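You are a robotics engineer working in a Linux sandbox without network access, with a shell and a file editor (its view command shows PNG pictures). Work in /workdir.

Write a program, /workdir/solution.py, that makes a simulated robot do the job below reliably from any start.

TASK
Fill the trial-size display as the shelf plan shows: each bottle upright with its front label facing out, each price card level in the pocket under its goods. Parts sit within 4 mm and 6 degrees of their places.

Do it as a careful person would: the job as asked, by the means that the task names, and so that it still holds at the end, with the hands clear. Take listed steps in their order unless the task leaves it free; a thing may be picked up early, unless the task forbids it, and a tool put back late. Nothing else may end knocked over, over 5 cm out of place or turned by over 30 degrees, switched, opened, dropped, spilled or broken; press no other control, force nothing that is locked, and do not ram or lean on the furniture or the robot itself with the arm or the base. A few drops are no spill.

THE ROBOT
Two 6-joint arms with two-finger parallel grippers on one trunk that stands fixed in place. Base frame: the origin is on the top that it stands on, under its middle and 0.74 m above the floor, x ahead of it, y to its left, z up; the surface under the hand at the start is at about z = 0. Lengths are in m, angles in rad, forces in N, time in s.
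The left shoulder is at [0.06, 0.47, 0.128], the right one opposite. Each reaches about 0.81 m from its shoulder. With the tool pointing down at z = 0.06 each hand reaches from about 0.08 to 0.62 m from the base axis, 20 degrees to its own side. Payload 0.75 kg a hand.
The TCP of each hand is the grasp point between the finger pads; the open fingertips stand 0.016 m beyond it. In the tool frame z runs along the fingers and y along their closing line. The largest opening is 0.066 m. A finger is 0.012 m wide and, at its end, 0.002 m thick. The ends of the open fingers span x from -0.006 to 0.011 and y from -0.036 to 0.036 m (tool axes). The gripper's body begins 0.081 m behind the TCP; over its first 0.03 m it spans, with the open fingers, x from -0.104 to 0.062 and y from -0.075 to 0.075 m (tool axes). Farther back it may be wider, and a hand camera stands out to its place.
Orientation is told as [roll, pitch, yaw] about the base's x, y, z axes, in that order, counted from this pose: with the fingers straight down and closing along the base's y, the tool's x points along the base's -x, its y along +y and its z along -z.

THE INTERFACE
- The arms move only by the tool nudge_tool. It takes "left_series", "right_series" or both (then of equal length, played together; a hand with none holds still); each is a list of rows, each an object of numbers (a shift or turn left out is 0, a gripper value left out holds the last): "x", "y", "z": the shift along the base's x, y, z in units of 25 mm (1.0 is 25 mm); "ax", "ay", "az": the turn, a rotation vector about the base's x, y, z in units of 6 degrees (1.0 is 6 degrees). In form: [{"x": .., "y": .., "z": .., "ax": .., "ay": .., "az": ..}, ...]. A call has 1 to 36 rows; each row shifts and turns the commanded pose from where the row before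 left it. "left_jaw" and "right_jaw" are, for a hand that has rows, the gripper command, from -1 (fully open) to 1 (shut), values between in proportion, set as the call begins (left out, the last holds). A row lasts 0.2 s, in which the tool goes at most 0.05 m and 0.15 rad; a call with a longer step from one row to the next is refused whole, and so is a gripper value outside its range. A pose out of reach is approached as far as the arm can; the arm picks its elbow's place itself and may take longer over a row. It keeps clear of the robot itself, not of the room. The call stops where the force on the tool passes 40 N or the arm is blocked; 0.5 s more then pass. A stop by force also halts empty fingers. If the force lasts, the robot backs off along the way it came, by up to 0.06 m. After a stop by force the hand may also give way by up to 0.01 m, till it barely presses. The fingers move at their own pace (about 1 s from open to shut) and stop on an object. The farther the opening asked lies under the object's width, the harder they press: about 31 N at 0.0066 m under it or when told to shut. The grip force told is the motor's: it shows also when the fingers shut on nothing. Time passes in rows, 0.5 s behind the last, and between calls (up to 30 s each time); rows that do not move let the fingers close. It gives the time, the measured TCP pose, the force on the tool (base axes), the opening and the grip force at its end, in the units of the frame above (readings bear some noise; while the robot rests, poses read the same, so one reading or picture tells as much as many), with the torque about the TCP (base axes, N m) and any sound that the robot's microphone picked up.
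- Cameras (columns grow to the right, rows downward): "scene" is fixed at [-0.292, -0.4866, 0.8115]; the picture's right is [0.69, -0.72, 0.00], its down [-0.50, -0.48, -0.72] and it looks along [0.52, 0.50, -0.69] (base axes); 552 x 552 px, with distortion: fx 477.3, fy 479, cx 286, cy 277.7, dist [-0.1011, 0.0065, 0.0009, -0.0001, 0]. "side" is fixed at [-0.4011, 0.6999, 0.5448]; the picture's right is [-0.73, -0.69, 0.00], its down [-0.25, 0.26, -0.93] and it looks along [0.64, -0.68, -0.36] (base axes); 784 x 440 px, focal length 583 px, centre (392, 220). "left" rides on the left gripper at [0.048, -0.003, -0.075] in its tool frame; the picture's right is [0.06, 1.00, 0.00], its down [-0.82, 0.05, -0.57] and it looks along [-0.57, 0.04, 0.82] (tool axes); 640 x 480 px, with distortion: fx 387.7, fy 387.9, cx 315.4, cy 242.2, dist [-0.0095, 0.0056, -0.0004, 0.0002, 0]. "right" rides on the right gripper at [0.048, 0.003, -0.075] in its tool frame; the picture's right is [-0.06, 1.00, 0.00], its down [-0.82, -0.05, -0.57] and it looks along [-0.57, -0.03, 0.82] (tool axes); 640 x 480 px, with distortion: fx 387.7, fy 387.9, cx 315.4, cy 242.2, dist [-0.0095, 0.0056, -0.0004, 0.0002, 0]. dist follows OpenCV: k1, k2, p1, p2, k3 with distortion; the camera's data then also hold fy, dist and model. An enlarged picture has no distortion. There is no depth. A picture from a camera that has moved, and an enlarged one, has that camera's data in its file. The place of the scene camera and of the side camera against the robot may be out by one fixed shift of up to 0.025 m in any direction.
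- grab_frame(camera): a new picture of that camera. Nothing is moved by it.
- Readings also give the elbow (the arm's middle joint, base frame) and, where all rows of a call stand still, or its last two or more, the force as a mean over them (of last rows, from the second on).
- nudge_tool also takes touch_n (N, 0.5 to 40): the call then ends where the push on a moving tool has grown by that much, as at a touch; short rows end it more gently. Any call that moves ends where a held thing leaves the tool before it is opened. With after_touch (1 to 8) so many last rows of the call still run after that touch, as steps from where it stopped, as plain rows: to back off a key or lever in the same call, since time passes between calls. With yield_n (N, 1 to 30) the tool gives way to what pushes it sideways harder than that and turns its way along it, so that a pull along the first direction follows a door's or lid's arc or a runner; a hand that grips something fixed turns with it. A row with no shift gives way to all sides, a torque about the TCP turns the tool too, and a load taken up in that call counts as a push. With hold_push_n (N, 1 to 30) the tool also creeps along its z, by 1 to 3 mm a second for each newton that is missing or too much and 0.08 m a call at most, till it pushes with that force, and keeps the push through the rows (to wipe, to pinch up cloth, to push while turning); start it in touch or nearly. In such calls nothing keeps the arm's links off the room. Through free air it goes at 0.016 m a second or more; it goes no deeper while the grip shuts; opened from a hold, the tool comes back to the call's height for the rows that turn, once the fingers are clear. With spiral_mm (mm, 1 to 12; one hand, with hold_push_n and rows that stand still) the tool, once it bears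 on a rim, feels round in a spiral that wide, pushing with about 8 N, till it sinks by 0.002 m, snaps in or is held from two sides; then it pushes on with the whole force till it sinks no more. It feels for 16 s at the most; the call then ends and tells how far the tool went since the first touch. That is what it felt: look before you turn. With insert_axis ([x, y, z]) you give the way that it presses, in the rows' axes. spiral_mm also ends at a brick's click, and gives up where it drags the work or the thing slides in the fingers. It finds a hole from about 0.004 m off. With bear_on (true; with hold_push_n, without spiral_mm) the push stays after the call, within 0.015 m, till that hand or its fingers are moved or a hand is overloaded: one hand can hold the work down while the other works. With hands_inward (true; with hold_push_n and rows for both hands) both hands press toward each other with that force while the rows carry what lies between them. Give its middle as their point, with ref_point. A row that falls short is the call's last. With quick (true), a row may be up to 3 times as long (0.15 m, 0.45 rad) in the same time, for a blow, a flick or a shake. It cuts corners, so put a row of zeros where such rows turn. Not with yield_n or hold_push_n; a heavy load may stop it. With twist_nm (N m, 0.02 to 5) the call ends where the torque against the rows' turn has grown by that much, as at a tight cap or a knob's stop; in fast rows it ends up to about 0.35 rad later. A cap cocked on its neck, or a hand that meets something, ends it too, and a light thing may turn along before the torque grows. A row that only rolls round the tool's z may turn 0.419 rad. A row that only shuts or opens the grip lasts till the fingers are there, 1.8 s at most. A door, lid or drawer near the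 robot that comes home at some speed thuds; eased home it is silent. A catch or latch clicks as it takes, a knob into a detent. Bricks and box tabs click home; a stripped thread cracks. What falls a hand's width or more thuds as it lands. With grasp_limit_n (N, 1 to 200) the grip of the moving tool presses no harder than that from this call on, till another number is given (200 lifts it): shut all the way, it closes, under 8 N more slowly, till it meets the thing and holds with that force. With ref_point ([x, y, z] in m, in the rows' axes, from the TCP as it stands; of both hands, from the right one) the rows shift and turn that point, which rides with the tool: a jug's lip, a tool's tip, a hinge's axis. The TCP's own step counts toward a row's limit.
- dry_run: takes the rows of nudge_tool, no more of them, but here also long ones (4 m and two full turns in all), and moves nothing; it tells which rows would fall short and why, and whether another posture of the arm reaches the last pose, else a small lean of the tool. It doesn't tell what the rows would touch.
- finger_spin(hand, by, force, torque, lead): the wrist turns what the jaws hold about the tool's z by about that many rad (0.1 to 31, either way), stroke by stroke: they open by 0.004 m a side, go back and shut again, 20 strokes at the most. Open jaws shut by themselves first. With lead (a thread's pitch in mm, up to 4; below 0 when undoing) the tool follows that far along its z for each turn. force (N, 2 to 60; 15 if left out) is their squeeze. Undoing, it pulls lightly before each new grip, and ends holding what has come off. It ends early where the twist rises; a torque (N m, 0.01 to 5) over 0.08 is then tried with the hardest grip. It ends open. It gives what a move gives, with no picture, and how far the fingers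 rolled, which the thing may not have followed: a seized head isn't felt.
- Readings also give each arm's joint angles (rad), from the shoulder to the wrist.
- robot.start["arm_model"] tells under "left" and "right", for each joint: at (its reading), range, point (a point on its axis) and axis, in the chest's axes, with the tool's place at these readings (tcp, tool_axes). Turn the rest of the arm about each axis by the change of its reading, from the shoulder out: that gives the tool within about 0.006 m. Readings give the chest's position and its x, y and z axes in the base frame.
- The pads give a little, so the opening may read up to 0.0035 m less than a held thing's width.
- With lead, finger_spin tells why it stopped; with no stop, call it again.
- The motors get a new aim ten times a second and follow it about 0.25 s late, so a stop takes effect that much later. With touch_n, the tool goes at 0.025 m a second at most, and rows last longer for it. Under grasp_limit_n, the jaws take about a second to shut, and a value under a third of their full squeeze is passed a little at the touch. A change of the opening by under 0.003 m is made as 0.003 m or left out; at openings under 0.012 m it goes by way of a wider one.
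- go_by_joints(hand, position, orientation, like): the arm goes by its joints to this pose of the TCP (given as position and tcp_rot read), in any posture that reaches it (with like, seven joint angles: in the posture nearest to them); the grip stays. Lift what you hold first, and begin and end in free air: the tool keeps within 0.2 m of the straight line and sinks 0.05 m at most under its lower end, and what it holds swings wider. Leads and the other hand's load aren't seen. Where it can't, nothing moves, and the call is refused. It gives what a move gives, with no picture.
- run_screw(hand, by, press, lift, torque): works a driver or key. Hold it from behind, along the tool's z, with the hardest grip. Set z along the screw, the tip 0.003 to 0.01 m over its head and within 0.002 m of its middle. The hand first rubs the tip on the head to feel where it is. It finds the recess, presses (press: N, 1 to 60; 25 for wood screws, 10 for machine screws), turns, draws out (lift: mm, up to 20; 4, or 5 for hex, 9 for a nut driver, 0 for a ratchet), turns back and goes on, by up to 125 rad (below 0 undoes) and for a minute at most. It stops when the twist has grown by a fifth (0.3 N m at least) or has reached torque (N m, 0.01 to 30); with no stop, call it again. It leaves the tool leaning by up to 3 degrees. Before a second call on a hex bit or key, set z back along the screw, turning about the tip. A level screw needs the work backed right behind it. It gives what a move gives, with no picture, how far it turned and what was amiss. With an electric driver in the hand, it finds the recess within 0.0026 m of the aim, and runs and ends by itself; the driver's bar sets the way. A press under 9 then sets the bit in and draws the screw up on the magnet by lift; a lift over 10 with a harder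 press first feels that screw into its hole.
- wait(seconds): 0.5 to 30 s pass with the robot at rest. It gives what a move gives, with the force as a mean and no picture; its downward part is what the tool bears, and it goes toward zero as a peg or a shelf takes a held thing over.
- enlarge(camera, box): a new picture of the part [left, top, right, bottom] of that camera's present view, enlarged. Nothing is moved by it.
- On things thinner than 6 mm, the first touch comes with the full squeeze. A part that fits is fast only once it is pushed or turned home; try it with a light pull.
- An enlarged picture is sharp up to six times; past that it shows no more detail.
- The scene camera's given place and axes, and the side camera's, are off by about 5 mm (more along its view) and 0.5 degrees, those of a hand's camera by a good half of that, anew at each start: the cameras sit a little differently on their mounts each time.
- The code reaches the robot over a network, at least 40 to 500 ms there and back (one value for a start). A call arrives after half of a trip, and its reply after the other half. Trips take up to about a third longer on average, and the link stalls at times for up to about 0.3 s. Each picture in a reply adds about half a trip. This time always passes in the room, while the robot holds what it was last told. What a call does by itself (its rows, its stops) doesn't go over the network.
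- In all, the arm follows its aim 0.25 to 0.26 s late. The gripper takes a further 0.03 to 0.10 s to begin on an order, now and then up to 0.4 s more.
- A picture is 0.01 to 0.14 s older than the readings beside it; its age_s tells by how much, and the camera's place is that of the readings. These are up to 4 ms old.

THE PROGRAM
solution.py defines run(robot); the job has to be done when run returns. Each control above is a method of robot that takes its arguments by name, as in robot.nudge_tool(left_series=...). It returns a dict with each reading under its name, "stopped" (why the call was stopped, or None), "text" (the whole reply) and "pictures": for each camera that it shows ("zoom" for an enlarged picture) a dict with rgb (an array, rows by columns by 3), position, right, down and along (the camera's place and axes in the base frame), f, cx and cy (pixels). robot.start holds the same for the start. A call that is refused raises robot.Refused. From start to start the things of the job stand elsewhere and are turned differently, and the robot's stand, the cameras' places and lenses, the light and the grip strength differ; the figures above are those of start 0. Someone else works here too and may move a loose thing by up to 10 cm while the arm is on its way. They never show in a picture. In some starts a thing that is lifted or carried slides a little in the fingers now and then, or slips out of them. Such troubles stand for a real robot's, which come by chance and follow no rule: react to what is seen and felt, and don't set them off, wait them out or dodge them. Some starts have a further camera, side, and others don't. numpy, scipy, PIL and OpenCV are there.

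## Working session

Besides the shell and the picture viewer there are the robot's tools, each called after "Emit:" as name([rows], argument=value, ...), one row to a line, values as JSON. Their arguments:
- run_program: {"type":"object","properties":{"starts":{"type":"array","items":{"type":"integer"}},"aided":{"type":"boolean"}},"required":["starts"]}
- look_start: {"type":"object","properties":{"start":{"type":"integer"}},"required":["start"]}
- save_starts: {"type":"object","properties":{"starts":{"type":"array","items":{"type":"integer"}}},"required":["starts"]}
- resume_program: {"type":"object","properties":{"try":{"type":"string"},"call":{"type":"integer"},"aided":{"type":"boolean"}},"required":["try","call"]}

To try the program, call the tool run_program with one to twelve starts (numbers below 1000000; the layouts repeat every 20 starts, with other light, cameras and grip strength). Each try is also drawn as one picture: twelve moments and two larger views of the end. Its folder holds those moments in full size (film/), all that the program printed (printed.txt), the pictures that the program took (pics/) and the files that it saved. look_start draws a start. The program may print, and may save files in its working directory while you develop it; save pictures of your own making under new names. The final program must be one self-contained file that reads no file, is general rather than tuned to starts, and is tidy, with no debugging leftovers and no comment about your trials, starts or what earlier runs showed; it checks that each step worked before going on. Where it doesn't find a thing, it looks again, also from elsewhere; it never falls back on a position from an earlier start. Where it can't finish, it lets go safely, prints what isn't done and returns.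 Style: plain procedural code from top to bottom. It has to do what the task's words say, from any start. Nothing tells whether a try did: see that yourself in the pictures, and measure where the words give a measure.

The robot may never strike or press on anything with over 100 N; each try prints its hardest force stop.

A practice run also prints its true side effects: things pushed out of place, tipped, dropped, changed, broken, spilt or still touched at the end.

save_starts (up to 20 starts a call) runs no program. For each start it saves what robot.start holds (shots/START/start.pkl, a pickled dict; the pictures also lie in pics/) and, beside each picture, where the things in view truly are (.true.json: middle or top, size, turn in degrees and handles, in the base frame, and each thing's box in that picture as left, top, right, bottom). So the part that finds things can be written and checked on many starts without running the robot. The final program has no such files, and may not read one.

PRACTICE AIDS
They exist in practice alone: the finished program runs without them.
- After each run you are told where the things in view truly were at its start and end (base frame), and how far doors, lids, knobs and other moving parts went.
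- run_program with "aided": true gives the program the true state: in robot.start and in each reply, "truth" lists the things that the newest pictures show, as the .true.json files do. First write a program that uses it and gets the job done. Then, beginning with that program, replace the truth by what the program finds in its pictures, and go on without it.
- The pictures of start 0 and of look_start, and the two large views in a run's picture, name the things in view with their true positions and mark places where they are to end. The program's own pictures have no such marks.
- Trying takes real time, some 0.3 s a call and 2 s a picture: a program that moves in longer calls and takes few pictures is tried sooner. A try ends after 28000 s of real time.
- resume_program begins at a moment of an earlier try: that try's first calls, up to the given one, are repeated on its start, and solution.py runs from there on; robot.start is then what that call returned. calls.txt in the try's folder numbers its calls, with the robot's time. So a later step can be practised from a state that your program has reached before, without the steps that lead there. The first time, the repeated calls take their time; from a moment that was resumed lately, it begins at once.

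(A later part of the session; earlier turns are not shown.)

```bash
cd /workdir; cat src/a_head.py src/b_models.py
```

```text
"""Fill the trial-size display as its shelf plan shows.

The program looks the top over with the hand cameras and fits models of the display, the plan, the
bottles and the cards to what it sees. The display also serves as the target on which the arms and
the cameras are calibrated. Bottles are carried by their caps and cards by their faces; each part
is measured in the hand before it is set down, and again after it was let go.
"""
from itertools import compress, permutations
from types import SimpleNamespace as Record

import cv2
import numpy as np
from scipy.sparse import csr_matrix
from scipy.sparse.csgraph import dijkstra
from scipy.spatial import cKDTree
from scipy.spatial.transform import Rotation

MM = 1e-3
DEG = np.pi / 180
UP = np.array([0, 0, 1.0])
FINGERS_DOWN = np.diag([-1., 1, -1])
rng = np.random.default_rng(0)


class Trouble(Exception):
    """A step did not go as planned."""


def attempt(step, *arguments):
    """Do a step, and tell whether it went through."""
    try:
        step(*arguments)
    except Exception as trouble:
        print('%s: %s' % (step.__name__, trouble))
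        return False
    return True


# ---------------------------------------------------------------- poses (4 x 4 matrices, or stacks of them)

def turn(vector):
    return Rotation.from_rotvec(vector).as_matrix()


def about(axis, angle):
    return turn(np.multiply.outer(angle, np.eye(3)[axis]))


def pointing(azimuth, pitch):
    """The tool's axes when the fingers lean by pitch from straight down toward azimuth."""
    return about(2, azimuth) @ about(1, -pitch) @ FINGERS_DOWN


def pose(position=(0, 0, 0), axes=np.eye(3)):
    T = np.zeros(np.broadcast_shapes(np.shape(position)[:-1], np.shape(axes)[:-2]) + (4, 4))
    T[..., :3, :3], T[..., :3, 3], T[..., 3, 3] = axes, position, 1
    return T


def inverse(T):
    return np.linalg.inv(T)


def apply(T, points):
    return points @ np.swapaxes(T[..., :3, :3], -1, -2) + T[..., None, :3, 3]


def nudged(T, step):
    """T after a shift and a turn about its own origin, both in base axes."""
    return pose(T[..., :3, 3] + step[..., :3], turn(step[..., 3:]) @ T[..., :3, :3])


def raised(T, height):
    return pose(np.multiply.outer(height, UP)) @ T


def offset(T, start):
    """The step that nudges start to T."""
    spin = Rotation.from_matrix(T[..., :3, :3] @ np.swapaxes(start[..., :3, :3], -1, -2))
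    return np.concatenate([T[..., :3, 3] - start[..., :3, 3], spin.as_rotvec()], -1)


def length(v):
    return np.linalg.norm(v, axis=-1)


def unit(v):
    return v / (length(v)[..., None] + 1e-12)


def grid(*axes):
    return np.stack(np.meshgrid(*axes, indexing='ij'), -1).reshape(-1, len(axes)).astype(float)


def heading(T):
    return np.arctan2(-T[..., 0, 1], T[..., 1, 1])


def spread(shift, height, tilt, yaw):
    """Covariance of a pose from its likely errors in mm and degrees."""
    return np.diag(np.square([shift * MM, shift * MM, height * MM, tilt * DEG, tilt * DEG, yaw * DEG]))


# ---------------------------------------------------------------- the things, in mm
# A thing's origin is the middle of its foot; its front faces -x and its z points up.

# How much an edge brightens each kind of channel, as weights on the roots of red, green and blue.
CHANNELS = {'light': (.5, .5, 0), 'dark': (-.35, -.35, -.3), 'pink': (.5, -1, .5), 'amber': (.7, .3, -1),
            'teal': (-1, .6, .4), 'green': (0, 1, 0), 'any': (0, 0, 0)}
COLOURS = ['pink', 'amber', 'teal', 'dark', 'pale', 'yellow', 'slate', 'green', 'wood', 'red']

# sections: height, half depth, half width, side shift and squareness, from the foot to the top
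# labels: half angle, foot and top of the front label and of the back label
# band: foot and top of the dark band that only the front label has
# crisp: the share of its edges that a picture usually shows
BOTTLES = {
    'floor cleaner': Record(
        colour='pink', cap='green', crisp=.53, collar=125.6, band=(24.3, 37.5),
        sections=[(0, 12.4, 24.4, 0, 3.2), (3.8, 16.6, 27.6, 0, 3.2), (12, 16.9, 27.9, 0, 3.2), (45.4, 16.6, 27.1, 0, 3.3),
                  (95.1, 16.9, 28.2, 0, 3.3), (107.1, 16.3, 28.1, 0, 3), (114.8, 14.6, 22.9, 0, 2.6), (123.1, 11, 11.4, 0, 2.1),
                  (125.6, 10, 10, 0, 2), (125.6, 11.8, 11.8, 0, 2), (144.7, 11.8, 11.8, 0, 2), (145.7, 11, 11, 0, 2)],
        labels=[(54.2, 24.3, 90.3), (50.3, 24, 90.1)]),
    'toilet cleaner': Record(
        colour='teal', cap='pale', crisp=.47, collar=128.5, band=(11, 26),
        sections=[(0, 13.6, 28.2, -.5, 3), (4.9, 17.4, 30.8, -.5, 3.4), (83.6, 17.6, 31.3, -.5, 3.5), (95.2, 16.8, 31.6, -.3, 3),
                  (107, 14.1, 25.6, 6.3, 2.8), (119.2, 12.3, 18.7, 11.4, 2.5), (125, 11.5, 15, 11, 2.3), (128.5, 10, 10, 7.3, 2),
                  (128.5, 11.1, 11.1, 7.3, 2), (138.4, 11.1, 11.1, 7.3, 2), (138.4, 9, 8.2, 5.4, 2), (144, 5.5, 6.7, 2.6, 2),
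                  (150, 2.5, 2, -2.4, 2)],
        labels=[(57, 26, 84.4), (53, 11, 84.7)]),
    'bathroom cleaner': Record(
        colour='amber', cap='pale', crisp=.57, collar=126.6, band=(27.6, 40.5),
        sections=[(0, 14.1, 21.3, 0, 3.3), (3.8, 16.9, 24.2, 0, 3.3), (16.5, 17.1, 24.5, 0, 3.4), (26.3, 16.6, 22.7, 0, 3.7),
                  (95.3, 16.8, 22.4, 0, 3.6), (106.5, 17.2, 24.2, 0, 3.5), (115, 17.2, 24.2, 0, 3.3), (121.7, 13.8, 17.6, 0, 2.6),
                  (126.6, 10, 10, 0, 2), (126.6, 12, 12, 0, 2), (144.9, 12, 12, 0, 2), (145.9, 11, 11, 0, 2)],
        labels=[(52.1, 27.6, 92.6), (47.4, 27.2, 92.7)]),
    'disinfectant': Record(
        colour='dark', cap='pale', crisp=.75, collar=117.2, band=(34.4, 43.1),
        sections=[(0, 20.4, 20.4, 0, 2), (5.2, 22.7, 22.7, 0, 2), (88.7, 22.7, 22.7, 0, 2), (96.6, 21.4, 21.4, 0, 2),
                  (104.7, 16.7, 16.7, 0, 2), (112.7, 10.3, 10.3, 0, 2), (117.2, 9.5, 9.5, 0, 2), (117.2, 11.3, 11.3, 0, 2),
                  (130.8, 11.3, 11.3, 0, 2), (131.8, 10.5, 10.5, 0, 2)],
        labels=[(58.8, 43.1, 77.9), (50.4, 34.4, 77.8)]),
}


def edge_points(points, along, toward, channel, facing=(0, 0, 0), outer=0):
    """Rows of: point, direction, side on which the channel is higher, channel, face normal, outline flag."""
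    parts = [points, along, toward, CHANNELS[channel], facing, [outer]]
    return np.hstack([np.broadcast_to(part, (len(points), np.shape(part)[-1])) for part in parts])


def line(start, end, toward, channel='light', facing=(0, 0, 0), outer=0, step=5):
    start, end = np.array(start, float), np.array(end, float)
    count = max(2, round(length(end - start) / step))
    points = start + np.outer((np.arange(count) + .5) / count, end - start)
    return edge_points(points * MM, unit(end - start), toward, channel, facing, outer)


def spots(points, normal, colour):
    """Rows of: point, surface normal and the number of the colour there."""
    return np.column_stack([points * MM, np.broadcast_to(normal, points.shape), np.full(len(points), COLOURS.index(colour))])


def balls_at(points, radius):
    return np.column_stack([points, np.broadcast_to(radius, len(points))]) * MM


def hold_at(point, azimuths, steepest, thickness, opening, pads=(4, 0, 7)):
    """A way to hold a thing: the tool poses that put this spot of the pads on this point, with the fingers closing level."""
    azimuth, pitch = grid(azimuths, np.arange(-steepest, steepest + 1, 7.5)).T * DEG
    pads = np.array(pads) * MM
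    return Record(grasps=pose(np.array(point) * MM, pointing(azimuth, pitch)) @ pose(-pads), pads=pads,
                  thickness=thickness * MM, opening=opening * MM)


def section_at(sections, z):
    return [np.interp(z, sections[:, 0], column) for column in sections.T[1:]]


def skin(z, depth, width, shift, squareness, angle):
    radius = (abs(np.cos(angle) / depth) ** squareness + abs(np.sin(angle) / width) ** squareness) ** (-1 / squareness)
    return np.stack(np.broadcast_arrays(-radius * np.cos(angle), shift + radius * np.sin(angle), z), -1)


def bottle_model(spec):
    sections = np.array(spec.sections, float)
    closed = np.vstack([sections[0] * [1, .01, .01, 1, 1], sections, sections[-1] * [1, .01, .01, 1, 1]])
    rings = np.vstack([np.linspace(a, b, int(length((b - a)[:3]) / 5) + 1, endpoint=False)
                       for a, b in zip(closed, closed[1:])] + [closed[-1]])
    angles = np.arange(48) * 2 * np.pi / 48
    mesh = skin(*rings.T[:, :, None], angles)
    middles = (mesh[1:] + mesh[:-1]) / 2
    normals = np.cross(np.diff(mesh, axis=0), np.roll(middles, -1, 1) - np.roll(middles, 1, 1))
    areas, normals = length(normals).ravel(), unit(normals)

    def surface(z, angle):
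        return skin(z, *section_at(sections, z), angle)

    edges = []
    on_label = np.zeros(middles.shape[:2], bool)
    for middle, (half, foot, top) in zip((0, np.pi), spec.labels):
        half *= DEG
        on_label |= (np.cos(angles - middle) > np.cos(half)) & (middles[..., 2] > foot) & (middles[..., 2] < top)
        across, upward = np.linspace(-.85, .85, 12) * half + middle, np.arange(foot + 3, top - 2, 3.)
        for z, angle, rise, swing in ((foot, across, -1, 0), (top, across, 1, 0),
                                      (upward, middle - half, 0, -1), (upward, middle + half, 0, 1)):
            z, angle = np.broadcast_arrays(z, angle)
            points = surface(z, angle)
            round_, up = unit(surface(z, angle + .01) - points), unit(surface(z + .1, angle) - points)
            edges.append(edge_points(points * MM, round_ if rise else up, rise * up + swing * round_, spec.colour,
                                     np.cross(up, round_)))
    if spec.labels[0][1] < spec.band[1]:
        points = surface(spec.band[1], np.linspace(-45, 45, 12) * DEG)
        edges.append(edge_points(points * MM, unit(np.gradient(points, axis=0)), UP, 'light', (-1, 0, 0)))
    foot, top = spec.band
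    bands = [surface(*grid(heights, np.linspace(-43, 43, 9) * DEG + side).T) * MM
             for side in (0, np.pi) for heights in (np.linspace(foot + 2, top - 2, 4), np.linspace(top + 3, top + 22, 4))]
    on_cap = middles[..., 2] > spec.collar
    chosen = np.searchsorted(np.cumsum(areas) / areas.sum(), np.arange(110) * .618034 % 1)
    depth, width, height = sections[:, 1].max(), sections[:, 2].max(), sections[-1, 0]
    radius, _, side, _ = section_at(sections, spec.collar + 3)
    cap, all_round, waist = (0, side, spec.collar + 10.5), np.arange(0, 360, 15), 2 * section_at(sections, 78)[1]
    holds_lying = [hold_at(cap, all_round, 90, 2 * radius, 35, (4, 0, 10))]
    if waist < 58:
        holds_lying.append(hold_at((0, 0, 78), all_round if width == depth else [0, 180], 75, waist, 66, (4, 0, 4)))
    return Record(
        sections=sections * [MM, MM, MM, MM, 1], mesh=mesh * MM, middles=middles * MM, normals=normals,
        collar=spec.collar * MM, colour=spec.colour, crisp=spec.crisp, bands=np.reshape(bands, (2, 2, -1, 3)), edges=np.vstack(edges),
        spots=np.vstack([spots(middles.reshape(-1, 3)[[k]], normals.reshape(-1, 3)[k],
                               spec.cap if on_cap.flat[k] else 'pale' if on_label.flat[k] else spec.colour) for k in chosen]),
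        boxes=np.array([[(-depth, -width, 0), (depth, width, spec.collar - 5)],
                        [(-radius, side - radius, spec.collar - 5), (radius, side + radius, height)]]) * MM,
        balls=balls_at(surface(*grid(np.linspace(2, spec.collar - 12, 5), np.arange(8) * np.pi / 4).T), 3),
        hold=hold_at(cap, all_round, 60, 2 * radius, 46), holds_lying=holds_lying,
        lift=28 * MM, poise=6 * MM, dip=-2.5 * MM, middle=np.array([[0, 0, height / 2]]) * MM)


def frame_lines(y, z, inside, channel):
    """The four sides of a rectangle that is printed on a card; inside is 1 if the channel is higher there."""
    corners = [(-.5, y[0], z[0]), (-.5, y[1], z[0]), (-.5, y[1], z[1]), (-.5, y[0], z[1])]
    return [line(a, b, inside * np.cross((1, 0, 0), unit(np.subtract(b, a))), channel, (-1, 0, 0), step=2.5)
            for a, b in zip(corners, corners[1:] + corners[:1])]


def card_model(spec):
    front, patch = (-1, 0, 0), grid([0], [18.5, 21, 34, 37], [30.5, 35, 39.5, 44, 49])
    foot, right, _, left = frame_lines((-39, 39), (0, 51), 1, 'any')
    edges = [foot, right, left] + frame_lines((-37.7, 15.5), (29.3, 49.3), 1, 'light')
    edges += [line((x, -39, 51), (x, 39, 51), (-x * 2, 0, 0), 'light', UP, step=3) for x in (-.5, .5)]
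    edges.append(line((-.5, -38, 28.1), (-.5, 38, 28.1), -UP, 'light', front, step=2.5))
    for y in ((-36.4, -1.1), (1.1, 36.4)):
        foot, right, _, left = frame_lines(y, (2, 20), -1, 'amber')
        edges += [foot, right, left] + [line((-.5, y[0], z), (-.5, y[1], z), way * UP, 'green', front, step=2.5) for z, way in ((20, -1), (25.9, 1))]
    return Record(
        edges=np.vstack(edges), boxes=np.array([[(-.5, -39, 0), (.5, 39, 51)]]) * MM, middle=np.array([[0, 0, 25.5]]) * MM,
        patch=spots(patch, front, spec.colour),
        spots=np.vstack([spots(patch, front, spec.colour),
                         spots(grid([0], np.linspace(-33, 11, 6), [31, 39.5, 47]), front, 'pale'),
                         spots(grid([0], [-34, -5, 5, 9, 30, 34], [23]), front, 'red'),
                         spots(grid([0], [-38, 0, 38], [21, 26.5]), front, 'yellow')]),
        balls=balls_at(grid([0], np.linspace(-38, 38, 5), [1, 25, 50]), 2),
        hold=hold_at((0, 0, 46), [-90, 90], 45, 1, 17), lift=50 * MM, poise=35 * MM, dip=23 * MM)


def rail_model():
    front, back, half, along = -12.5, 16, 184, np.linspace(-178, 178, 19)
    edges = [line((x, -half, z), (x, half, z), (-np.sign(x), 0, 2.5 - z), 'amber', outer=1, step=9) for x in (front, back) for z in (0, 5)]
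    edges += [line((front, y, z), (back, y, z), (0, -np.sign(y), 2.5 - z), 'amber', outer=1, step=1.5) for y in (-half, half) for z in (0, 5)]
    boxes = [[(front, -half, 0), (back, half, 5)], [(-4.5, -181, 0), (-2.5, 181, 24.5)], [(2.5, -181, 0), (4.5, 181, 24.5)]]
    return Record(boxes=np.array(boxes) * MM, edges=np.vstack(edges), slots=grid([0], [138, 46, -46, -138], [4]) * MM, spots=np.vstack([
        spots(grid([-8, 11], along, [5]), UP, 'wood'), spots(grid([-35, 38], along[::3], [0]), UP, 'pale'),
        spots(grid([-8, -2, 4, 10], [-178, -172, 172, 178], [5]), UP, 'wood'),
        spots(grid([-8, -2, 4, 10], [-200, -192, 192, 200], [0]), UP, 'pale')]))


def display_model():
    half, lip, rails = 181, (-79, 11.3), [(-59.5, 41, 9), (9.4, 71.2, 77.5)]
    boxes = [[(lip[0], -half, 0), (-68, half, lip[1])], [(-68, -half, 0), (9, half, 41)],
             [(9, -half, 0), (79.5, half, 71.2)], [(77.5, -half, 0), (79.5, half, 94.3)]]
    edges = [line((x, -half, z), (x, half, z), toward, outer=1)
             for x, z, toward in ((lip[0], 0, (-1, 0, -1)), (*lip, (-1, 0, 1)), (79.5, 94.3, (1, 0, 1)))]
    for front, floor, back in rails:
        boxes.append([(front, -half, floor), (front + 2.7, half, floor + 6)])
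        edges += [line((front + 1.35 - 1.35 * s, -half, floor + 6), (front + 1.35 - 1.35 * s, half, floor + 6), (s, 0, 0))
                  for s in (-1, 1)]
        for y in (-180, -90, 0, 90, 180):
            boxes.append([(front + 2.7, y - 1.35, floor), (back, y + 1.35, floor + 7.8)])
            edges += [line((front + 5, y + 1.35 * s, floor + 7.8), (back - 2, y + 1.35 * s, floor + 7.8), (0, -s, 0), step=2.5)
                      for s in (-1, 1) if y * s < 180]
    for s in (-1, 1):
        y = s * half
        edges += [line((a, y, 0), (b, y, 0), (0, s, -1), outer=1) for a, b in ((lip[0], -48), (-13, 57))]
        edges += [line((x, y, a), (x, y, b), (-1, s, 0), outer=1) for x, a, b in ((lip[0], 0, lip[1]), (-68, lip[1], 41), (9, 49, 71))]
        edges += [line((8.7, s * 75.3, 51.3), (8.7, s * 75.3, 70.7), (0, -s, 0), step=1.3),
                  line((8.7, -75.3, 61 + 9.7 * s), (8.7, 75.3, 61 + 9.7 * s), (0, 0, -s), step=2.5)]
    across = np.linspace(-165, 165, 10)
    return Record(boxes=np.array(boxes) * MM, edges=np.vstack(edges), spots=np.vstack([
        spots(grid([9], np.linspace(-68, 68, 14), [61]), (-1, 0, 0), 'yellow'),
        spots(grid([9], [-160, -110, 110, 160], [61]), (-1, 0, 0), 'slate'),
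        spots(grid([-68], across, [20]), (-1, 0, 1), 'slate'), spots(grid([77], across, [82]), (-1, 0, 1), 'slate'),
        *[spots(grid([-50, -15, 20, 55], [s * half], [25]), (0, s, 0), 'slate') for s in (-1, 1)],
        spots(grid([-105], across, [0]), UP, 'pale'), spots(grid([-60, -30, 0, 30, 60], [-215, 215], [0]), UP, 'pale')]))


def on_board(across, upward):
    """Points on the leaning face of the shelf plan; across runs to the left."""
    u, w = grid(across, upward).T
    return np.column_stack([w * np.sin(28 * DEG), u, 2 + w * np.cos(28 * DEG)])


def board_model():
    normal, lanes = (-np.cos(28 * DEG), 0, np.sin(28 * DEG)), np.array([148.5, 49.5, -49.5, -148.5])
    steps = [[(z * np.tan(28 * DEG) - 2, -210, z), (193, 210, z + 33.2)] for z in np.arange(8) * 33.2]
    return Record(boxes=np.array(steps) * MM, normal=normal, lanes=lanes, spots=np.vstack([
        spots(on_board(np.add.outer(lanes, [-42, -10, 20, 42]).ravel(), [27, 46]), normal, 'yellow'),
        spots(on_board([-198, -99, 0, 99, 198], [30, 60, 84]), normal, 'slate'),
        spots(on_board([-195, -99, 0, 99, 195], [105, 150, 200, 243]), normal, 'pale'),
        spots(on_board(lanes - 10, [66]), normal, 'pale')]))


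def fingers_model():
    """The outline of the fully open fingers in the tool frame, as the hand's own camera sees it."""
    return Record(boxes=np.zeros((0, 2, 3)), edges=np.vstack([
        line((a[0], y, a[1]), (b[0], y, b[1]), toward, step=step) for y in (-33, 33) for a, b, toward, step in (
            ((-.3, 15.9), (8, 15.9), UP, .5), ((-1.5, 14.9), (-8.4, -29), (-1, 0, 0), 1.5), ((9.6, 14.9), (22.1, -24), (1, 0, 0), 1.5))]))
```

```bash
cd /workdir; cat src/g_parts.py
```

```text
# ---------------------------------------------------------------- finding and measuring the parts

CONVINCING, PLAIN = .5, .7
# Round the display, in mm: its clear pockets, the wall behind it and the strip on the right where other work stands.
NO_GO = [[(-77, -180, 0), (-68, 180, 41)], [(320, -900, 0), (600, 900, 900)], [(-500, -900, 0), (500, -405, 100)]]
# A lane's three places, in the order in which they are filled: sort, x and z in mm.
ROWS = [('card', -72.7, 11.3), ('bottle', 43.1, 71.2), ('bottle', -24.9, 41)]


def among(thing, things):
    return any(thing is each for each in things)


def is_card(part):
    return part.sort == 'card'


def is_lying(T):
    return T[2, 2] < .8


def middle_of(part):
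    return apply(part.T, part.model.middle)[0]


def surface_of(thing, count=36):
    """Rows of point, normal and colour, spread over the thing, in the base frame."""
    rows = thing.model.spots[::len(thing.model.spots) // count + 1]
    return np.hstack([apply(thing.T, rows[:, :3]), rows[:, 3:6] @ thing.T[:3, :3].T, rows[:, 6:]])


def shown(rows, view, boxes):
    """Which of these rows of point and normal face the camera and are in its sight."""
    return ((unit(view.T[:3, 3] - rows[:, :3]) * rows[:, 3:6]).sum(1) > .2) & in_sight(view, rows[:, :3], boxes)


def colour_score(thing, views, boxes):
    """How well the pictures have the thing's colours where it should show."""
    rows = surface_of(thing, 200)
    values = np.concatenate([look_up(colour_maps(view)[0], seen[:, 6].astype(int), apply(inverse(view.T), seen[:, :3]), view)
                             for view in views for seen in [rows[shown(rows, view, boxes)]]])
    return values.sum() / (np.count_nonzero(values) + 8)


def front_out(bottle, views, boxes):
    """How surely a bottle's front label is on the side where its pose has it; below 0 for the other way round."""
    evidence, axis = 0, bottle.T[:3, 2]
    for view in views:
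        for sign, (band, field) in zip((1, -1), bottle.model.bands):
            band, field = apply(bottle.T, band), apply(bottle.T, field)
            ray = view.T[:3, 3] - band.mean(0)
            normals = unit(np.cross(np.gradient(band.reshape(4, -1, 3), axis=1).reshape(-1, 3), axis))
            facing = normals @ unit(ray) * np.sign(((band - middle_of(bottle)) * normals).sum(1))
            seen = (facing > .3) & in_sight(view, band, boxes) & in_sight(view, field, boxes)
            if seen.sum() > 7:
                dark, light = [sample(view.rgb, project(view, points[None, seen])).mean() for points in (band, field)]
                sharpness = min(view.focal[0] / length(ray) * facing[seen].mean() / 700, 1)
                evidence += sign * seen.mean() * sharpness * np.clip((.7 - dark / (light + 1)) / .2, -1, 1)
    return evidence


def refit(world, part, views, start, expected, covariance):
    """A stand-in for the part, fitted to the pictures from the pose start on, and scored by how well it suits them."""
    others = solids(world, part)
    for view in views:
        colour_maps(view)
    found = Record(model=part.model, T=start, views=[Record(**vars(view)) for view in views])
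    fit([found], found.views, [(found, expected, covariance)] + [(view, view.T, view.covariance) for view in found.views],
        (5, 3, 2, 1.3, .8), others)
    if is_card(part):
        found.front = 1
        found.score = .55 * (quality(found) + max(found.support[:, 1] / (found.support[:, 0] + 15)))
    else:
        boxes = box_set(others)
        found.front = front_out(found, found.views, boxes)
        found.score = .5 * quality(found) / part.model.crisp + .5 * colour_score(found, found.views, boxes) + .1 * np.tanh(found.front)
        found.score *= has_room(world, part, found.T[None])[0]
    return found


def has_room(world, part, poses):
    """In which of these poses the bottle would not be inside something else."""
    core = balls_at([(0, 0, 25), (0, 0, 80)], 0)
    return room_around(moved_balls(poses, core), obstacles(world, part), ROBOT_BALLS) > 11 * MM


def at_rest(part, T):
    """How far a part at rest may be from the pose T in which it was roughly found."""
    return spread(3, 2, 2, 1.5) if is_card(part) else spread(8, 2, 15, 10) if T[2, 2] < .97 else spread(8, .7, .5, 12)


def turned_round(T):
    return T @ pose(axes=about(2, np.pi))


def best_of(findings):
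    return max(findings, key=lambda found: found.score, default=Record(score=0))


def hunt(world, bottle, views, seeds, scatter):
    """The most convincing pose of the bottle that the pictures offer near these seeds."""
    best, by_colour = best_of([]), colour_judge(bottle.model.spots, views, [world.board])

    def judge(poses, rough):
        return by_colour(poses, rough) - ~has_room(world, bottle, poses)

    for T, colours in search(judge, seeds, 8, .05, scatter):
        if colours > max(best.score - .6, 0):
            starts = [T, turned_round(T)]
            if is_lying(T):
                starts += [start @ pose(shift * UP, about(1, np.pi)) for start in starts for shift in (.115, .135)]
            best = best_of([best] + [refit(world, bottle, views, start, start, at_rest(bottle, start)) for start in starts])
    return best


def lying(part, x, y):
    """Poses in which the bottle lies on the top with its middle on this grid."""
    depth, width, _ = part.model.boxes[0, 1]
    rolls = np.arange(0, 180, 45) * DEG if width - depth < MM else [0]
    rests = [pose(depth * UP, about(1, np.pi / 2) @ about(2, roll)) @ pose(-part.model.middle[0]) for roll in rolls]
    return np.vstack([standing(x, y, np.arange(0, 360, 20) * DEG) @ rest for rest in rests])


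def on_steps(world, poses):
    """These poses, raised where they are over a step of the display."""
    x, y, _ = apply(inverse(world.display.T), poses[:, :3, 3]).T
    return raised(poses, sum(z * MM * (abs(x - middle * MM) < 34 * MM) for _, middle, z in ROWS[1:]) * (abs(y) < .18))


def find_bottle(world, bottle, views, near=None):
    """Look for the bottle, standing or lying, all over the top or round near."""
    low, high = ((.03, -.56), (.63, .6)) if near is None else (near[:2] - .14, near[:2] + .14)
    x, y = [np.arange(a, b, .012) for a, b in zip(low, high)]
    found = hunt(world, bottle, views, on_steps(world, standing(x, y, np.arange(0, 180, 30) * DEG)), spread(7, 0, 0, 12))
    if found.score < PLAIN:
        found = best_of([found, hunt(world, bottle, views, lying(bottle, x[::2], y[::2]), spread(10, 0, 0, 8))])
    return found


def find_card(world, card, views):
    """Look for a card that stands, perhaps askew, in the rail or in a pocket."""
    y, z, roll = grid(np.arange(-.2, .2, .006), np.arange(0, .031, .006), np.arange(-30, 31, 7.5) * DEG).T
    shifts = pose(np.c_[0 * y, y, z], about(0, roll))
    seeds = np.vstack([world.rail.T @ pose(4 * MM * UP) @ shifts, world.display.T @ pose(np.array([ROWS[0][1], 0, ROWS[0][2]]) * MM) @ shifts])
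    scatter = np.diag(np.square([MM, 3 * MM, 3 * MM, 4 * DEG, DEG, 0]))
    offers = search(colour_judge(np.vstack([card.model.spots, card.model.patch]), views), seeds, 4, .03, scatter)
    found = [refit_widely(world, card, views, T, spread(3, 3, 4, 1.5), 3) for T, _ in offers]
    return best_of([each for each in found if colour_score(Record(T=each.T, model=Record(spots=card.model.patch)), each.views, box_set([])) > .2])


def refit_widely(world, part, views, expected, covariance, tries=5):
    """The best of several fits that start at and round the expected pose."""
    steps = rng.multivariate_normal(np.zeros(6), covariance, tries) * (np.arange(tries) > 0)[:, None]
    return best_of([refit(world, part, views, start, expected, covariance) for start in nudged(expected, steps)])


def set_right(world, view):
    """Correct the view's pose by the display, if enough of that shows in it."""
    display, told, covariance = world.display, view.T, view.covariance
    fit([display], [view], [(view, told, covariance)], [3, 2, 1.3, .8, .5], solids(world))
    if display.support[0, 0] > 300 and quality(display) < .45:
        view.T = told
        search_camera(view, display, solids(world))
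        fit([display], [view], [(view, view.T, 4 * covariance)], [.8, .5], solids(world))
    if display.support[0, 1] < 40 or quality(display) < .45:
        view.T, view.covariance = told, covariance
    elif display.support[0, 1] > 120 and world.cameras[view.name].arm:
        learn(world, view)
    view.covariance = view.covariance + spread(.25, .25, .03, .03)
    return view


def look_at(world, arm, targets, radius=.2):
    """A picture of these points from a good place for this arm's camera."""
    park(world, other_arm(world, arm))
    travel(world, arm, vantage(world, arm, targets))
    return set_right(world, take(world, arm.name, targets[:, :3].mean(0), radius))


def pictures_of(world, part, arm):
    """A wide picture from this arm's camera, and enlarged ones from all others that have the part in sight."""
    rows, boxes = surface_of(part), box_set(solids(world, part))
    names = [name for name in usable_cameras(world) if name != arm.name and shown(rows, blank_view(world, name), boxes).sum() > 2]
    return [set_right(world, view) for view in [take(world, arm.name)] + [take(world, name, middle_of(part), .13) for name in names]]


def locate(world, part, views):
    """The best finding of a part at rest: where it was last seen, or else near there."""
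    found = refit_widely(world, part, views, part.T, at_rest(part, part.T), 3)
    if found.front < -.2:
        found = best_of([found, refit_widely(world, part, views, turned_round(part.T), at_rest(part, part.T), 3)])
    if found.score < PLAIN:
        rival = find_card(world, part, views) if is_card(part) else find_bottle(world, part, views, part.T[:3, 3])
        if rival.score > found.score + .05 and (rival.front > .3 or length(middle_of(rival) - middle_of(found)) > 8 * MM):
            found = rival
    return found


def look_closer(world, arm, targets, radius, views):
    views.append(look_at(world, arm, targets, radius))


def examine(world, part, views):
    """Look at the part, from close by if need be, until it is plain where it is and which way it faces."""
    views, seen = list(views), False
    for arm in 2 * sorted(world.arms, key=lambda arm: -arm.side * part.T[1, 3]):
        found = locate(world, part, views)
        if found.score > CONVINCING:
            part.T, seen = found.T, True
        if found.score > PLAIN and found.front > .4:
            break
        attempt(look_closer, world, arm, surface_of(part), .16, views)
    return seen


def kinds_by_colour(world, patches, views):
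    """Which kind of goods each of four patches (pose, spots) stands for by its colour; None if that isn't clear."""
    boxes = box_set([part for part in world.parts if not is_card(part)] + [world.display])
    suits = np.array([[colour_score(Record(T=T, model=Record(spots=np.c_[rows[:, :6], [COLOURS.index(spec.colour)] * len(rows)])), views, boxes)
                       for spec in BOTTLES.values()] for T, rows in patches])
    second, best = sorted(permutations(range(4)), key=lambda order: suits[range(4), order].sum())[-2:]
    clear = suits[range(4), best].sum() - suits[range(4), second].sum() > .4
    return [list(BOTTLES)[k] for k in best] if clear else None


def find_fixture(model, views, x, scatter):
    seeds = standing(x, np.arange(-.4, .45, .015), np.arange(-30, 31, 3) * DEG)
    return Record(model=model, T=search(colour_judge(model.spots, views), seeds, 3, .05, scatter)[0][0])


def find_bottles(world, missing, views):
    """Search the whole top for these bottles, with more and more pictures, and enter those that are found."""
    for x in (.15, .45, .3, .2, .5, None):
        for bottle in missing:
            found = find_bottle(world, bottle, views)
            if found.score > CONVINCING:
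                bottle.T = found.T
                world.parts.append(bottle)
        missing = [bottle for bottle in missing if not among(bottle, world.parts)]
        if not missing or x is None:
            break
        for arm in world.arms:
            patch = grid([x - .07, x, x + .07], world.display.T[1, 3] + arm.side * np.arange(.2, .4, .06), [.06])
            attempt(look_closer, world, arm, np.c_[patch, np.tile(UP, (len(patch), 1))], 1, views)


def find_cards(world):
    slots = world.rail.T @ pose(world.rail.model.slots)
    cards = [Record(sort='card', model=card_model(spec), T=T) for spec, T in zip(BOTTLES.values(), slots)]
    views = []
    for order in (1, -1, 1):
        for arm, pair in zip(world.arms[::order], (cards[:2], cards[2:])):
            faces = np.vstack([surface_of(card) for card in pair])
            attempt(look_closer, world, arm, faces[faces[:, 2] > .03], .11, views)
        found = [refit_widely(world, card, views, card.T, at_rest(card, card.T)) for card in cards]
        kinds = kinds_by_colour(world, [(each.T, each.model.patch) for each in found], views)
        if kinds and min(map(quality, found)) > .3:
            break
    for kind, each in zip(kinds or [], found):
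        if quality(each) > .25:
            world.parts.append(Record(name=kind + ' card', kind=kind, sort='card', model=card_model(BOTTLES[kind]), T=each.T, failures=[]))


def read_plan(world, views):
    """Work out each part's place from the order of the bottles drawn on the plan."""
    board = world.board
    drawings = [(board.T, spots(on_board(lane + np.array([0, 12, 24]), [92, 97, 102, 160, 166]), board.model.normal, 'pale'))
                for lane in board.model.lanes]
    kinds = kinds_by_colour(world, drawings, views)
    for arm in world.arms:
        kinds = kinds or kinds_by_colour(world, drawings, [look_at(world, arm, surface_of(board), .25)])
    if not kinds:
        raise Trouble('the shelf plan cannot be read')
    for kind, y in zip(kinds, (135, 45, -45, -135)):
        for row, (sort, x, z) in enumerate(ROWS):
            world.places.append(Record(sort=sort, kind=kind, row=row, T=world.display.T @ pose(np.array([x, y, z]) * MM), part=None, tries=0))


def find_things(world, views):
    world.board = find_fixture(board_model(), views, np.arange(.3, .65, .015), spread(10, 0, 0, 3))
    world.rail = find_fixture(rail_model(), views, np.arange(.05, .5, .008), spread(8, 0, 0, 1.5))
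    fit([world.rail], views, [(world.rail, world.rail.T, spread(15, .5, .1, 2))], (8, 5, 3, 2, 1.3), [world.display])
    world.fixtures = [world.display, world.board, world.rail]
    world.no_go = [Record(T=world.display.T, model=Record(boxes=np.array(NO_GO) * MM))]
    find_bottles(world, [Record(name=kind + ' bottle', kind=kind, sort='bottle', model=bottle_model(spec), failures=[])
                         for kind, spec in BOTTLES.items() for _ in range(2)], views)
    for bottle in world.parts:
        examine(world, bottle, views)
    find_cards(world)
    read_plan(world, views)
    sides = [part.T[1, 3] for part in world.parts]
    world.span = min(sides), max(sides)


def all_pictures(world):
    retry_cameras(world)
    return [set_right(world, take(world, name, world.display.T[:3, 3], .45)) for name in usable_cameras(world)]


def find_again(world, part, views):
    """Find a part that may have moved; one that cannot be found any more is struck off."""
    if not examine(world, part, views):
        world.parts = [other for other in world.parts if other is not part]
        if not is_card(part):
            find_bottles(world, [part], all_pictures(world))
            if among(part, world.parts):
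                examine(world, part, all_pictures(world))


def miss(part, place):
    """How far the part is from the place, in shares of what is allowed."""
    middle = pose(part.model.middle[0])
    step = offset(part.T @ middle, place.T @ middle)
    return max(length(step[:3]) / (4 * MM), length(step[3:]) / (6 * DEG))


def check(world, parts, views, tolerance):
    """Find anew those of the parts that the pictures do not show as they were left."""
    for part in parts:
        found = refit(world, part, views, part.T, part.T, at_rest(part, part.T))
        if found.support[:, 0].sum() > 50 and (found.score < .4 or found.front < -.5 or miss(part, found) > tolerance):
            find_again(world, part, views)


def loose_bottles(world):
    return [part for part in world.parts if not is_card(part) and not among(part, [place.part for place in world.places])]


def watch(world):
    """See that the bottles on the top still stand where they stood."""
    check(world, loose_bottles(world), all_pictures(world), 3)


def inspect(world):
    """Look the filled display over from both sides."""
    views, faces = [], np.vstack([surface_of(part, 8) for part in world.parts])
    for arm in world.arms:
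        attempt(look_closer, world, arm, faces[(faces[:, 1] - world.display.T[1, 3]) * arm.side > 0], .16, views)
        park(world, arm)
    check(world, world.parts, views + all_pictures(world), .6)
```

```bash
cd /workdir; cat src/h_job.py
```

```text
# ---------------------------------------------------------------- choosing moves

EASY, MOST_TRIES = 5, 12
# Where a card's foot is aimed, try by try, in mm from the middle of its pocket.
CARD_AIMS = [(-.5, -.3), (-.5, -.3), (-.5, -1.1), (-.5, .5), (-1.3, -.3), (.5, -.3), (-.5, -.3)]


def hover(tool):
    """The pose from which the hand goes down to this one, and to which it backs off."""
    return raised(tool, 30 * MM) @ pose(-25 * MM * UP)


def tool_costs(world, arm, part, hold, tools):
    """How awkward it is for the arm to have its fingers round the part at each of these tool poses; inf where it cannot."""
    q, hovering, lifted = [readings_for(arm, poses) for poses in (tools, hover(tools), raised(tools, part.model.lift))]
    spare = np.min([play(q), play(hovering), play(lifted)], 0)
    possible = (spare > 0) & (abs(tools[:, 2, 1]) < .15) & (tools[:, 2, 2] < .05)
    costs = np.full(len(tools), np.inf)
    if possible.any():
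        balls = arm_balls(arm, q[possible], hold.opening)
        balls[:, 10:, 3] += 6 * MM
        balls[:, :4, 3] -= 4 * MM
        room = room_around(np.hstack([balls, arm_balls(arm, hovering[possible], OPEN)]), obstacles(world, part), ROBOT_BALLS)
        pitch = np.arctan2(-tools[possible, 2, 0], -tools[possible, 2, 2])
        costs[possible] = np.where(room > 3 * MM, .008 / room, np.inf) + .12 / (spare[possible] + .06) + ((pitch - .05) / .45) ** 2
    return costs


def grasp_costs(world, part, hold, T):
    """For each arm, the cost of each of this hold's grasps on the part in the pose T."""
    return [tool_costs(world, arm, part, hold, T @ hold.grasps) for arm in world.arms]


def distrust(part, arm, hold):
    """What each of this hold's grasps costs more because ones like it have failed on the part."""
    gaps = [length(offset(hold.grasps, failed.grasp) / np.repeat([.02, 20 * DEG], 3)) for failed in part.failures if failed.arm is arm]
    return 3 * np.exp(-np.square(gaps)).sum(0)


def best_carry(world, part, hold, starts, target):
    """The best way to carry the part to target, given the costs of grasping it where it starts."""
    carries = []
    for arm, costs in zip(world.arms, starts):
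        costs, usable = costs + distrust(part, arm, hold), np.isfinite(costs)
        if usable.any():
            costs[usable] += tool_costs(world, arm, part, hold, target @ hold.grasps[usable])
        carries.append(Record(cost=costs.min(), arm=arm, part=part, hold=hold, grasp=hold.grasps[costs.argmin()], target=target))
    return cheapest(carries)


def cheapest(carries):
    return min(carries, key=lambda carry: carry.cost, default=Record(cost=np.inf))


def free_spots(world, part):
    """Poses, in random order, in which the bottle could stand on the top with room round it."""
    spots = standing(np.arange(.09, .56, .015), np.arange(*world.span, .015), [0])
    spots = spots[room_around(moved_balls(spots, balls_at([(0, 0, 66)], 0)), obstacles(world, part), ROBOT_BALLS) > 65 * MM]
    spots = spots[np.argsort(rng.random(len(spots)) * (.02 + abs(spots[:, 1, 3])) ** 2)]
    return spots @ pose(axes=about(2, rng.integers(24, size=len(spots)) * 15 * DEG))


def plan(world, part, place, away_from=None):
    """The next carry that brings the part to the place: straight there, or to a spot where it is taken anew.

    With away_from, the part is only put aside, clear of these points.
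    """
    best, usual = cheapest([]), part.model.hold
    for hold in part.model.holds_lying if is_lying(part.T) else [usual]:
        starts = grasp_costs(world, part, hold, part.T)
        if away_from is None:
            best = cheapest([best, best_carry(world, part, hold, starts, place.T)])
        if best.cost > EASY and not is_card(part) and np.isfinite(starts).any():
            spots = free_spots(world, part)
            if away_from is not None:
                spots = spots[length(spots[:, None, :3, 3] - away_from).min(1) > .17]
            for spot in np.vstack([spots[:90], spots[90::len(spots) // 30 + 1]]):
                carry = best_carry(world, part, hold, starts, spot)
                if carry.cost < best.cost:
                    onward = best_carry(world, part, usual, grasp_costs(world, part, usual, spot), place.T).cost
                    carry.cost += 2 + min(onward, 40 + 50 * abs(spot[1, 3]))
                    best = cheapest([best, carry])
    best.place = place
    return best


def suited(world, place):
    """The parts that could go to this place, the nearest first."""
    taken = [other.part for other in world.places if other is not place]
    parts = [part for part in world.parts if (part.sort, part.kind) == (place.sort, place.kind) and not among(part, taken)]
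    return sorted(parts, key=lambda part: length(part.T[:3, 3] - place.T[:3, 3]))


def open_places(world):
    """Enter which part stands at which place; gives the places that still need work."""
    for place in world.places:
        place.part = None
        place.part = next((part for part in suited(world, place) if miss(part, place) < 5), None)
    return [place for place in world.places if not (place.part and miss(place.part, place) < min(.6 + .04 * place.tries, .8))]


def make_room(world, cramped):
    """Carries that take standing bottles away from these parts and places: into the back row if they belong there."""
    points = np.array([point for part, place in cramped for point in [middle_of(part)] + is_card(part) * [place.T[:3, 3]]])
    for part in sorted(loose_bottles(world), key=lambda part: length(part.T[:3, 3] - points).min()):
        back, front = [place for place in world.places if (place.sort, place.kind) == (part.sort, part.kind)]
        if length(part.T[:3, 3] - points).min() < .16 and not is_lying(part.T):
            yield plan(world, part, front, points) if back.part else plan(world, part, back)


def offers(world, places):
    """Carries, best first. What needs most room goes first: lying bottles, cards, the back row, the front row."""
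    cramped = [(part, place) for place in places for part in suited(world, place) if is_card(part) or is_lying(part.T)]
    if cramped:
        carries = [plan(world, part, place) for part, place in sorted(cramped, key=lambda pair: is_card(pair[0]))]
        yield from (carry for carry in carries if carry.cost < 2 * EASY)
        yield from make_room(world, cramped)
        yield from carries
    for place in sorted(places, key=lambda place: (place.row, place.part is None, place.tries)):
        yield cheapest([plan(world, part, place) for part in ([place.part] if place.part else suited(world, place))])


def choose(world):
    places = [place for place in open_places(world) if place.tries < MOST_TRIES]
    return next((carry for carry in offers(world, places) if np.isfinite(carry.cost) and carry.place.tries < MOST_TRIES), None)


# ---------------------------------------------------------------- carrying

def measure(world, part, arm):
    """Find the part, which is at rest, from where the arm's hand is now."""
    found = locate(world, part, pictures_of(world, part, arm))
    if found.score < CONVINCING:
        raise Trouble('the %s is not to be seen where it was' % part.name)
    part.T = found.T
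    take_bearings(arm, found.views[0])


def gripping(arm):
    return bool(arm.held) and abs(arm.gap - arm.hold.thickness) < 5 * MM


def measure_held(world, carry):
    """Find how the part sits in the fingers, and where it is."""
    arm, part = carry.arm, carry.part
    if not gripping(arm):
        raise Trouble('the %s is not in the fingers' % part.name)
    views = pictures_of(world, part, arm)
    take_bearings(arm, views[0])
    tool = true_tool(arm, arm.q)
    axes = np.kron(np.eye(2), tool[:3, :3])
    play_in_hand = np.diag(np.square([3 * MM, .7 * MM, 3 * MM, .7 * DEG, 5 * DEG, .7 * DEG])) if is_card(part) else spread(4, 4, 4, 5)
    expected, covariance = tool @ inverse(carry.grasp), axes @ play_in_hand @ axes.T + views[0].covariance
    found = refit(world, part, views, tool @ arm.grip, expected, covariance)
    if found.score < PLAIN:
        swings = tool @ pose(carry.hold.pads, about(1, np.arange(-94.5, 95, 4.5) * DEG)) @ pose(-carry.hold.pads) @ inverse(carry.grasp)
        found = best_of([found] + [refit(world, part, views, T, T, covariance) for T in swings])
    if found.score < CONVINCING:
        raise Trouble('the %s is not to be seen in the fingers' % part.name)
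    take_bearings(arm, found.views[0])
    part.T, arm.grip = found.T, inverse(true_tool(arm, arm.q)) @ found.T


def pick(world, carry):
    arm, part, planned = carry.arm, carry.part, carry.part.T
    park(world, other_arm(world, arm))
    set_fingers(world, arm, OPEN)
    travel(world, arm, hover(planned @ carry.grasp))
    settle(world, arm, hover(planned @ carry.grasp), 3 * MM)
    measure(world, part, arm)
    tool, step = part.T @ carry.grasp, offset(part.T, planned)
    if length(step[:3]) > 12 * MM or length(step[3:]) > 12 * DEG:
        raise Trouble('the %s is not where it was' % part.name)
    set_fingers(world, arm, carry.hold.opening)
    settle(world, arm, raised(tool, 25 * MM), 2 * MM)
    settle(world, arm, raised(tool, 3 * MM), 2 * MM)
    settle(world, arm, tool)
    set_fingers(world, arm, 0)
    arm.held, arm.hold, arm.grip, carry.origin = part, carry.hold, inverse(carry.grasp), part.T
    if not gripping(arm):
        raise Trouble('the fingers did not close on the %s' % part.name)
    if is_lying(part.T):
        glide(world, arm, raised(tool, 150 * MM))
        measure_held(world, carry)
    else:
        glide(world, arm, raised(tool, part.model.lift))


def line_up(world, carry, goal):
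    """Correct the held part's pose until the cameras see it at goal."""
    for _ in range(4):
        settle(world, carry.arm, goal @ inverse(carry.arm.grip), .6 * MM)
        measure_held(world, carry)
        step = offset(carry.part.T, goal)
        if length(step[:2]) < MM and length(step[3:]) < 1.5 * DEG:
            break


def put(world, carry, target):
    """Set the held part down: a card is first dipped into its slot, to see that it does not catch on the rim."""
    arm, part, model, helper = carry.arm, carry.part, carry.part.model, other_arm(world, carry.arm)
    exact = is_card(part) or target[2, 3] > .02
    park(world, helper)
    travel(world, arm, raised(target, model.lift) @ inverse(arm.grip))
    settle(world, arm, raised(target, model.lift) @ inverse(arm.grip), 3 * MM)
    if exact:
        travel(world, helper, vantage(world, helper, surface_of(Record(T=raised(target, model.poise), model=model))))
    measure_held(world, carry)
    for count, (x, y) in enumerate(CARD_AIMS):
        aim = target @ pose(np.array([x, y, 0]) * MM) if is_card(part) else target
        if exact:
            line_up(world, carry, raised(aim, model.poise))
        else:
            settle(world, arm, raised(aim, model.poise) @ inverse(arm.grip))
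        glide(world, arm, raised(aim, model.dip) @ inverse(arm.grip), .1)
        measure_held(world, carry)
        step = offset(part.T, raised(target, max(model.dip, 0)))
        allowed = (2.5 if is_card(part) else 1.5 + .2 * count if exact else 8) * MM
        if length(step[:2]) < allowed and step[2] < 2.5 * MM and length(step[3:]) < 3.5 * DEG:
            break
        glide(world, arm, raised(true_tool(arm, arm.q), model.poise - model.dip))
    else:
        raise Trouble('the %s does not go where it should' % part.name)
    if is_card(part):
        glide(world, arm, raised(aim, 8 * MM) @ inverse(arm.grip), .1)
        glide(world, arm, raised(aim, -2 * MM) @ inverse(arm.grip), .1)
    part.T = target if is_card(part) else pose(np.r_[part.T[:2, 3], target[2, 3]], about(2, heading(part.T)))
    let_go(world, arm)
    measure(world, part, arm)


def let_go(world, arm):
    arm.held = None
    set_fingers(world, arm, arm.hold.opening)
    tool = true_tool(arm, arm.q)
    glide(world, arm, raised(tool, 25 * MM))
    glide(world, arm, hover(tool))
    set_fingers(world, arm, OPEN)


def refuge(world, carry):
    """Where on the top the held bottle can best be stood as it is gripped."""
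    part = carry.part
    spots = np.vstack([free_spots(world, part)[:800] for _ in range(4)])
    costs = tool_costs(world, carry.arm, part, carry.hold, spots @ inverse(carry.arm.grip)) + 5 * length(spots[:, :3, 3] - part.T[:3, 3])
    if not np.isfinite(costs).any():
        raise Trouble('there is nowhere to stand the %s' % part.name)
    return spots[costs.argmin()]


def deliver(world, carry):
    """Put the held part at its target, or aside if it sits in the fingers in a way that does not allow that."""
    tool = carry.target @ inverse(carry.arm.grip)
    possible = is_card(carry.part) or np.isfinite(tool_costs(world, carry.arm, carry.part, carry.hold, tool[None])[0])
    put(world, carry, carry.target if possible else refuge(world, carry))


def put_back(world, carry):
    put(world, carry, carry.origin if is_card(carry.part) else refuge(world, carry))


def rise(world, arm):
    glide(world, arm, raised(true_tool(arm, arm.q), arm.held.model.lift))


def lower(world, arm):
    """Bring the held part straight down onto whatever is under it."""
    heights = -np.arange(0, .5, .002)
    room = room_around(moved_balls(raised(arm.held.T, heights), arm.held.model.balls), box_set(solids(world, arm.held)), ROBOT_BALLS)
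    glide(world, arm, raised(true_tool(arm, arm.q), heights[np.argmax(room < 0)]), .15)


def recover(world, carry):
    """After a mishap, get the hand empty and clear, and find out where the part is."""
    arm, part = carry.arm, carry.part
    part.failures.append(carry)
    print('Recovering from a mishap with the %s.' % part.name)
    for step in (deliver, deliver, put_back, put_back):
        if gripping(arm):
            attempt(rise, world, arm)
            attempt(step, world, carry)
    if gripping(arm):
        attempt(lower, world, arm)
    if arm.held:
        attempt(let_go, world, arm)
    for each in (other_arm(world, arm), arm):
        attempt(park, world, each)
    find_again(world, part, all_pictures(world))


def fill(world):
    while carry := choose(world):
        carry.place.tries += 1
        if not (attempt(pick, world, carry) and attempt(deliver, world, carry)):
            attempt(recover, world, carry)
        open_places(world)
        attempt(watch, world)


def prepare(world):
    find_things(world, survey(world))


def run(robot):
    start = robot.start
    world = Record(robot=robot, arms=[make_arm(start, name) for name in SHOULDERS], parts=[], places=[],
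                   display=Record(model=display_model(), T=pose()), fixtures=[],
                   no_go=[Record(T=pose(), model=Record(boxes=np.array([[(.1, -1, 0), (1, 1, .2)]])))])
    arms = {arm.name: arm for arm in world.arms}
    world.cameras = {name: make_camera(picture, arms.get(name)) for name, picture in start['pictures'].items()}
    if attempt(prepare, world):
        for _ in range(3):
            attempt(fill, world)
            attempt(inspect, world)
            if not open_places(world):
                break
    for arm in world.arms:
        attempt(park, world, arm)
    if not world.places:
        print('Not done: nothing was put into the display.')
    for place in open_places(world):
        print('Not done: the %s %s %s.' % (place.kind, place.sort, ('in its pocket', 'in the back row', 'in the front row')[place.row]))
```

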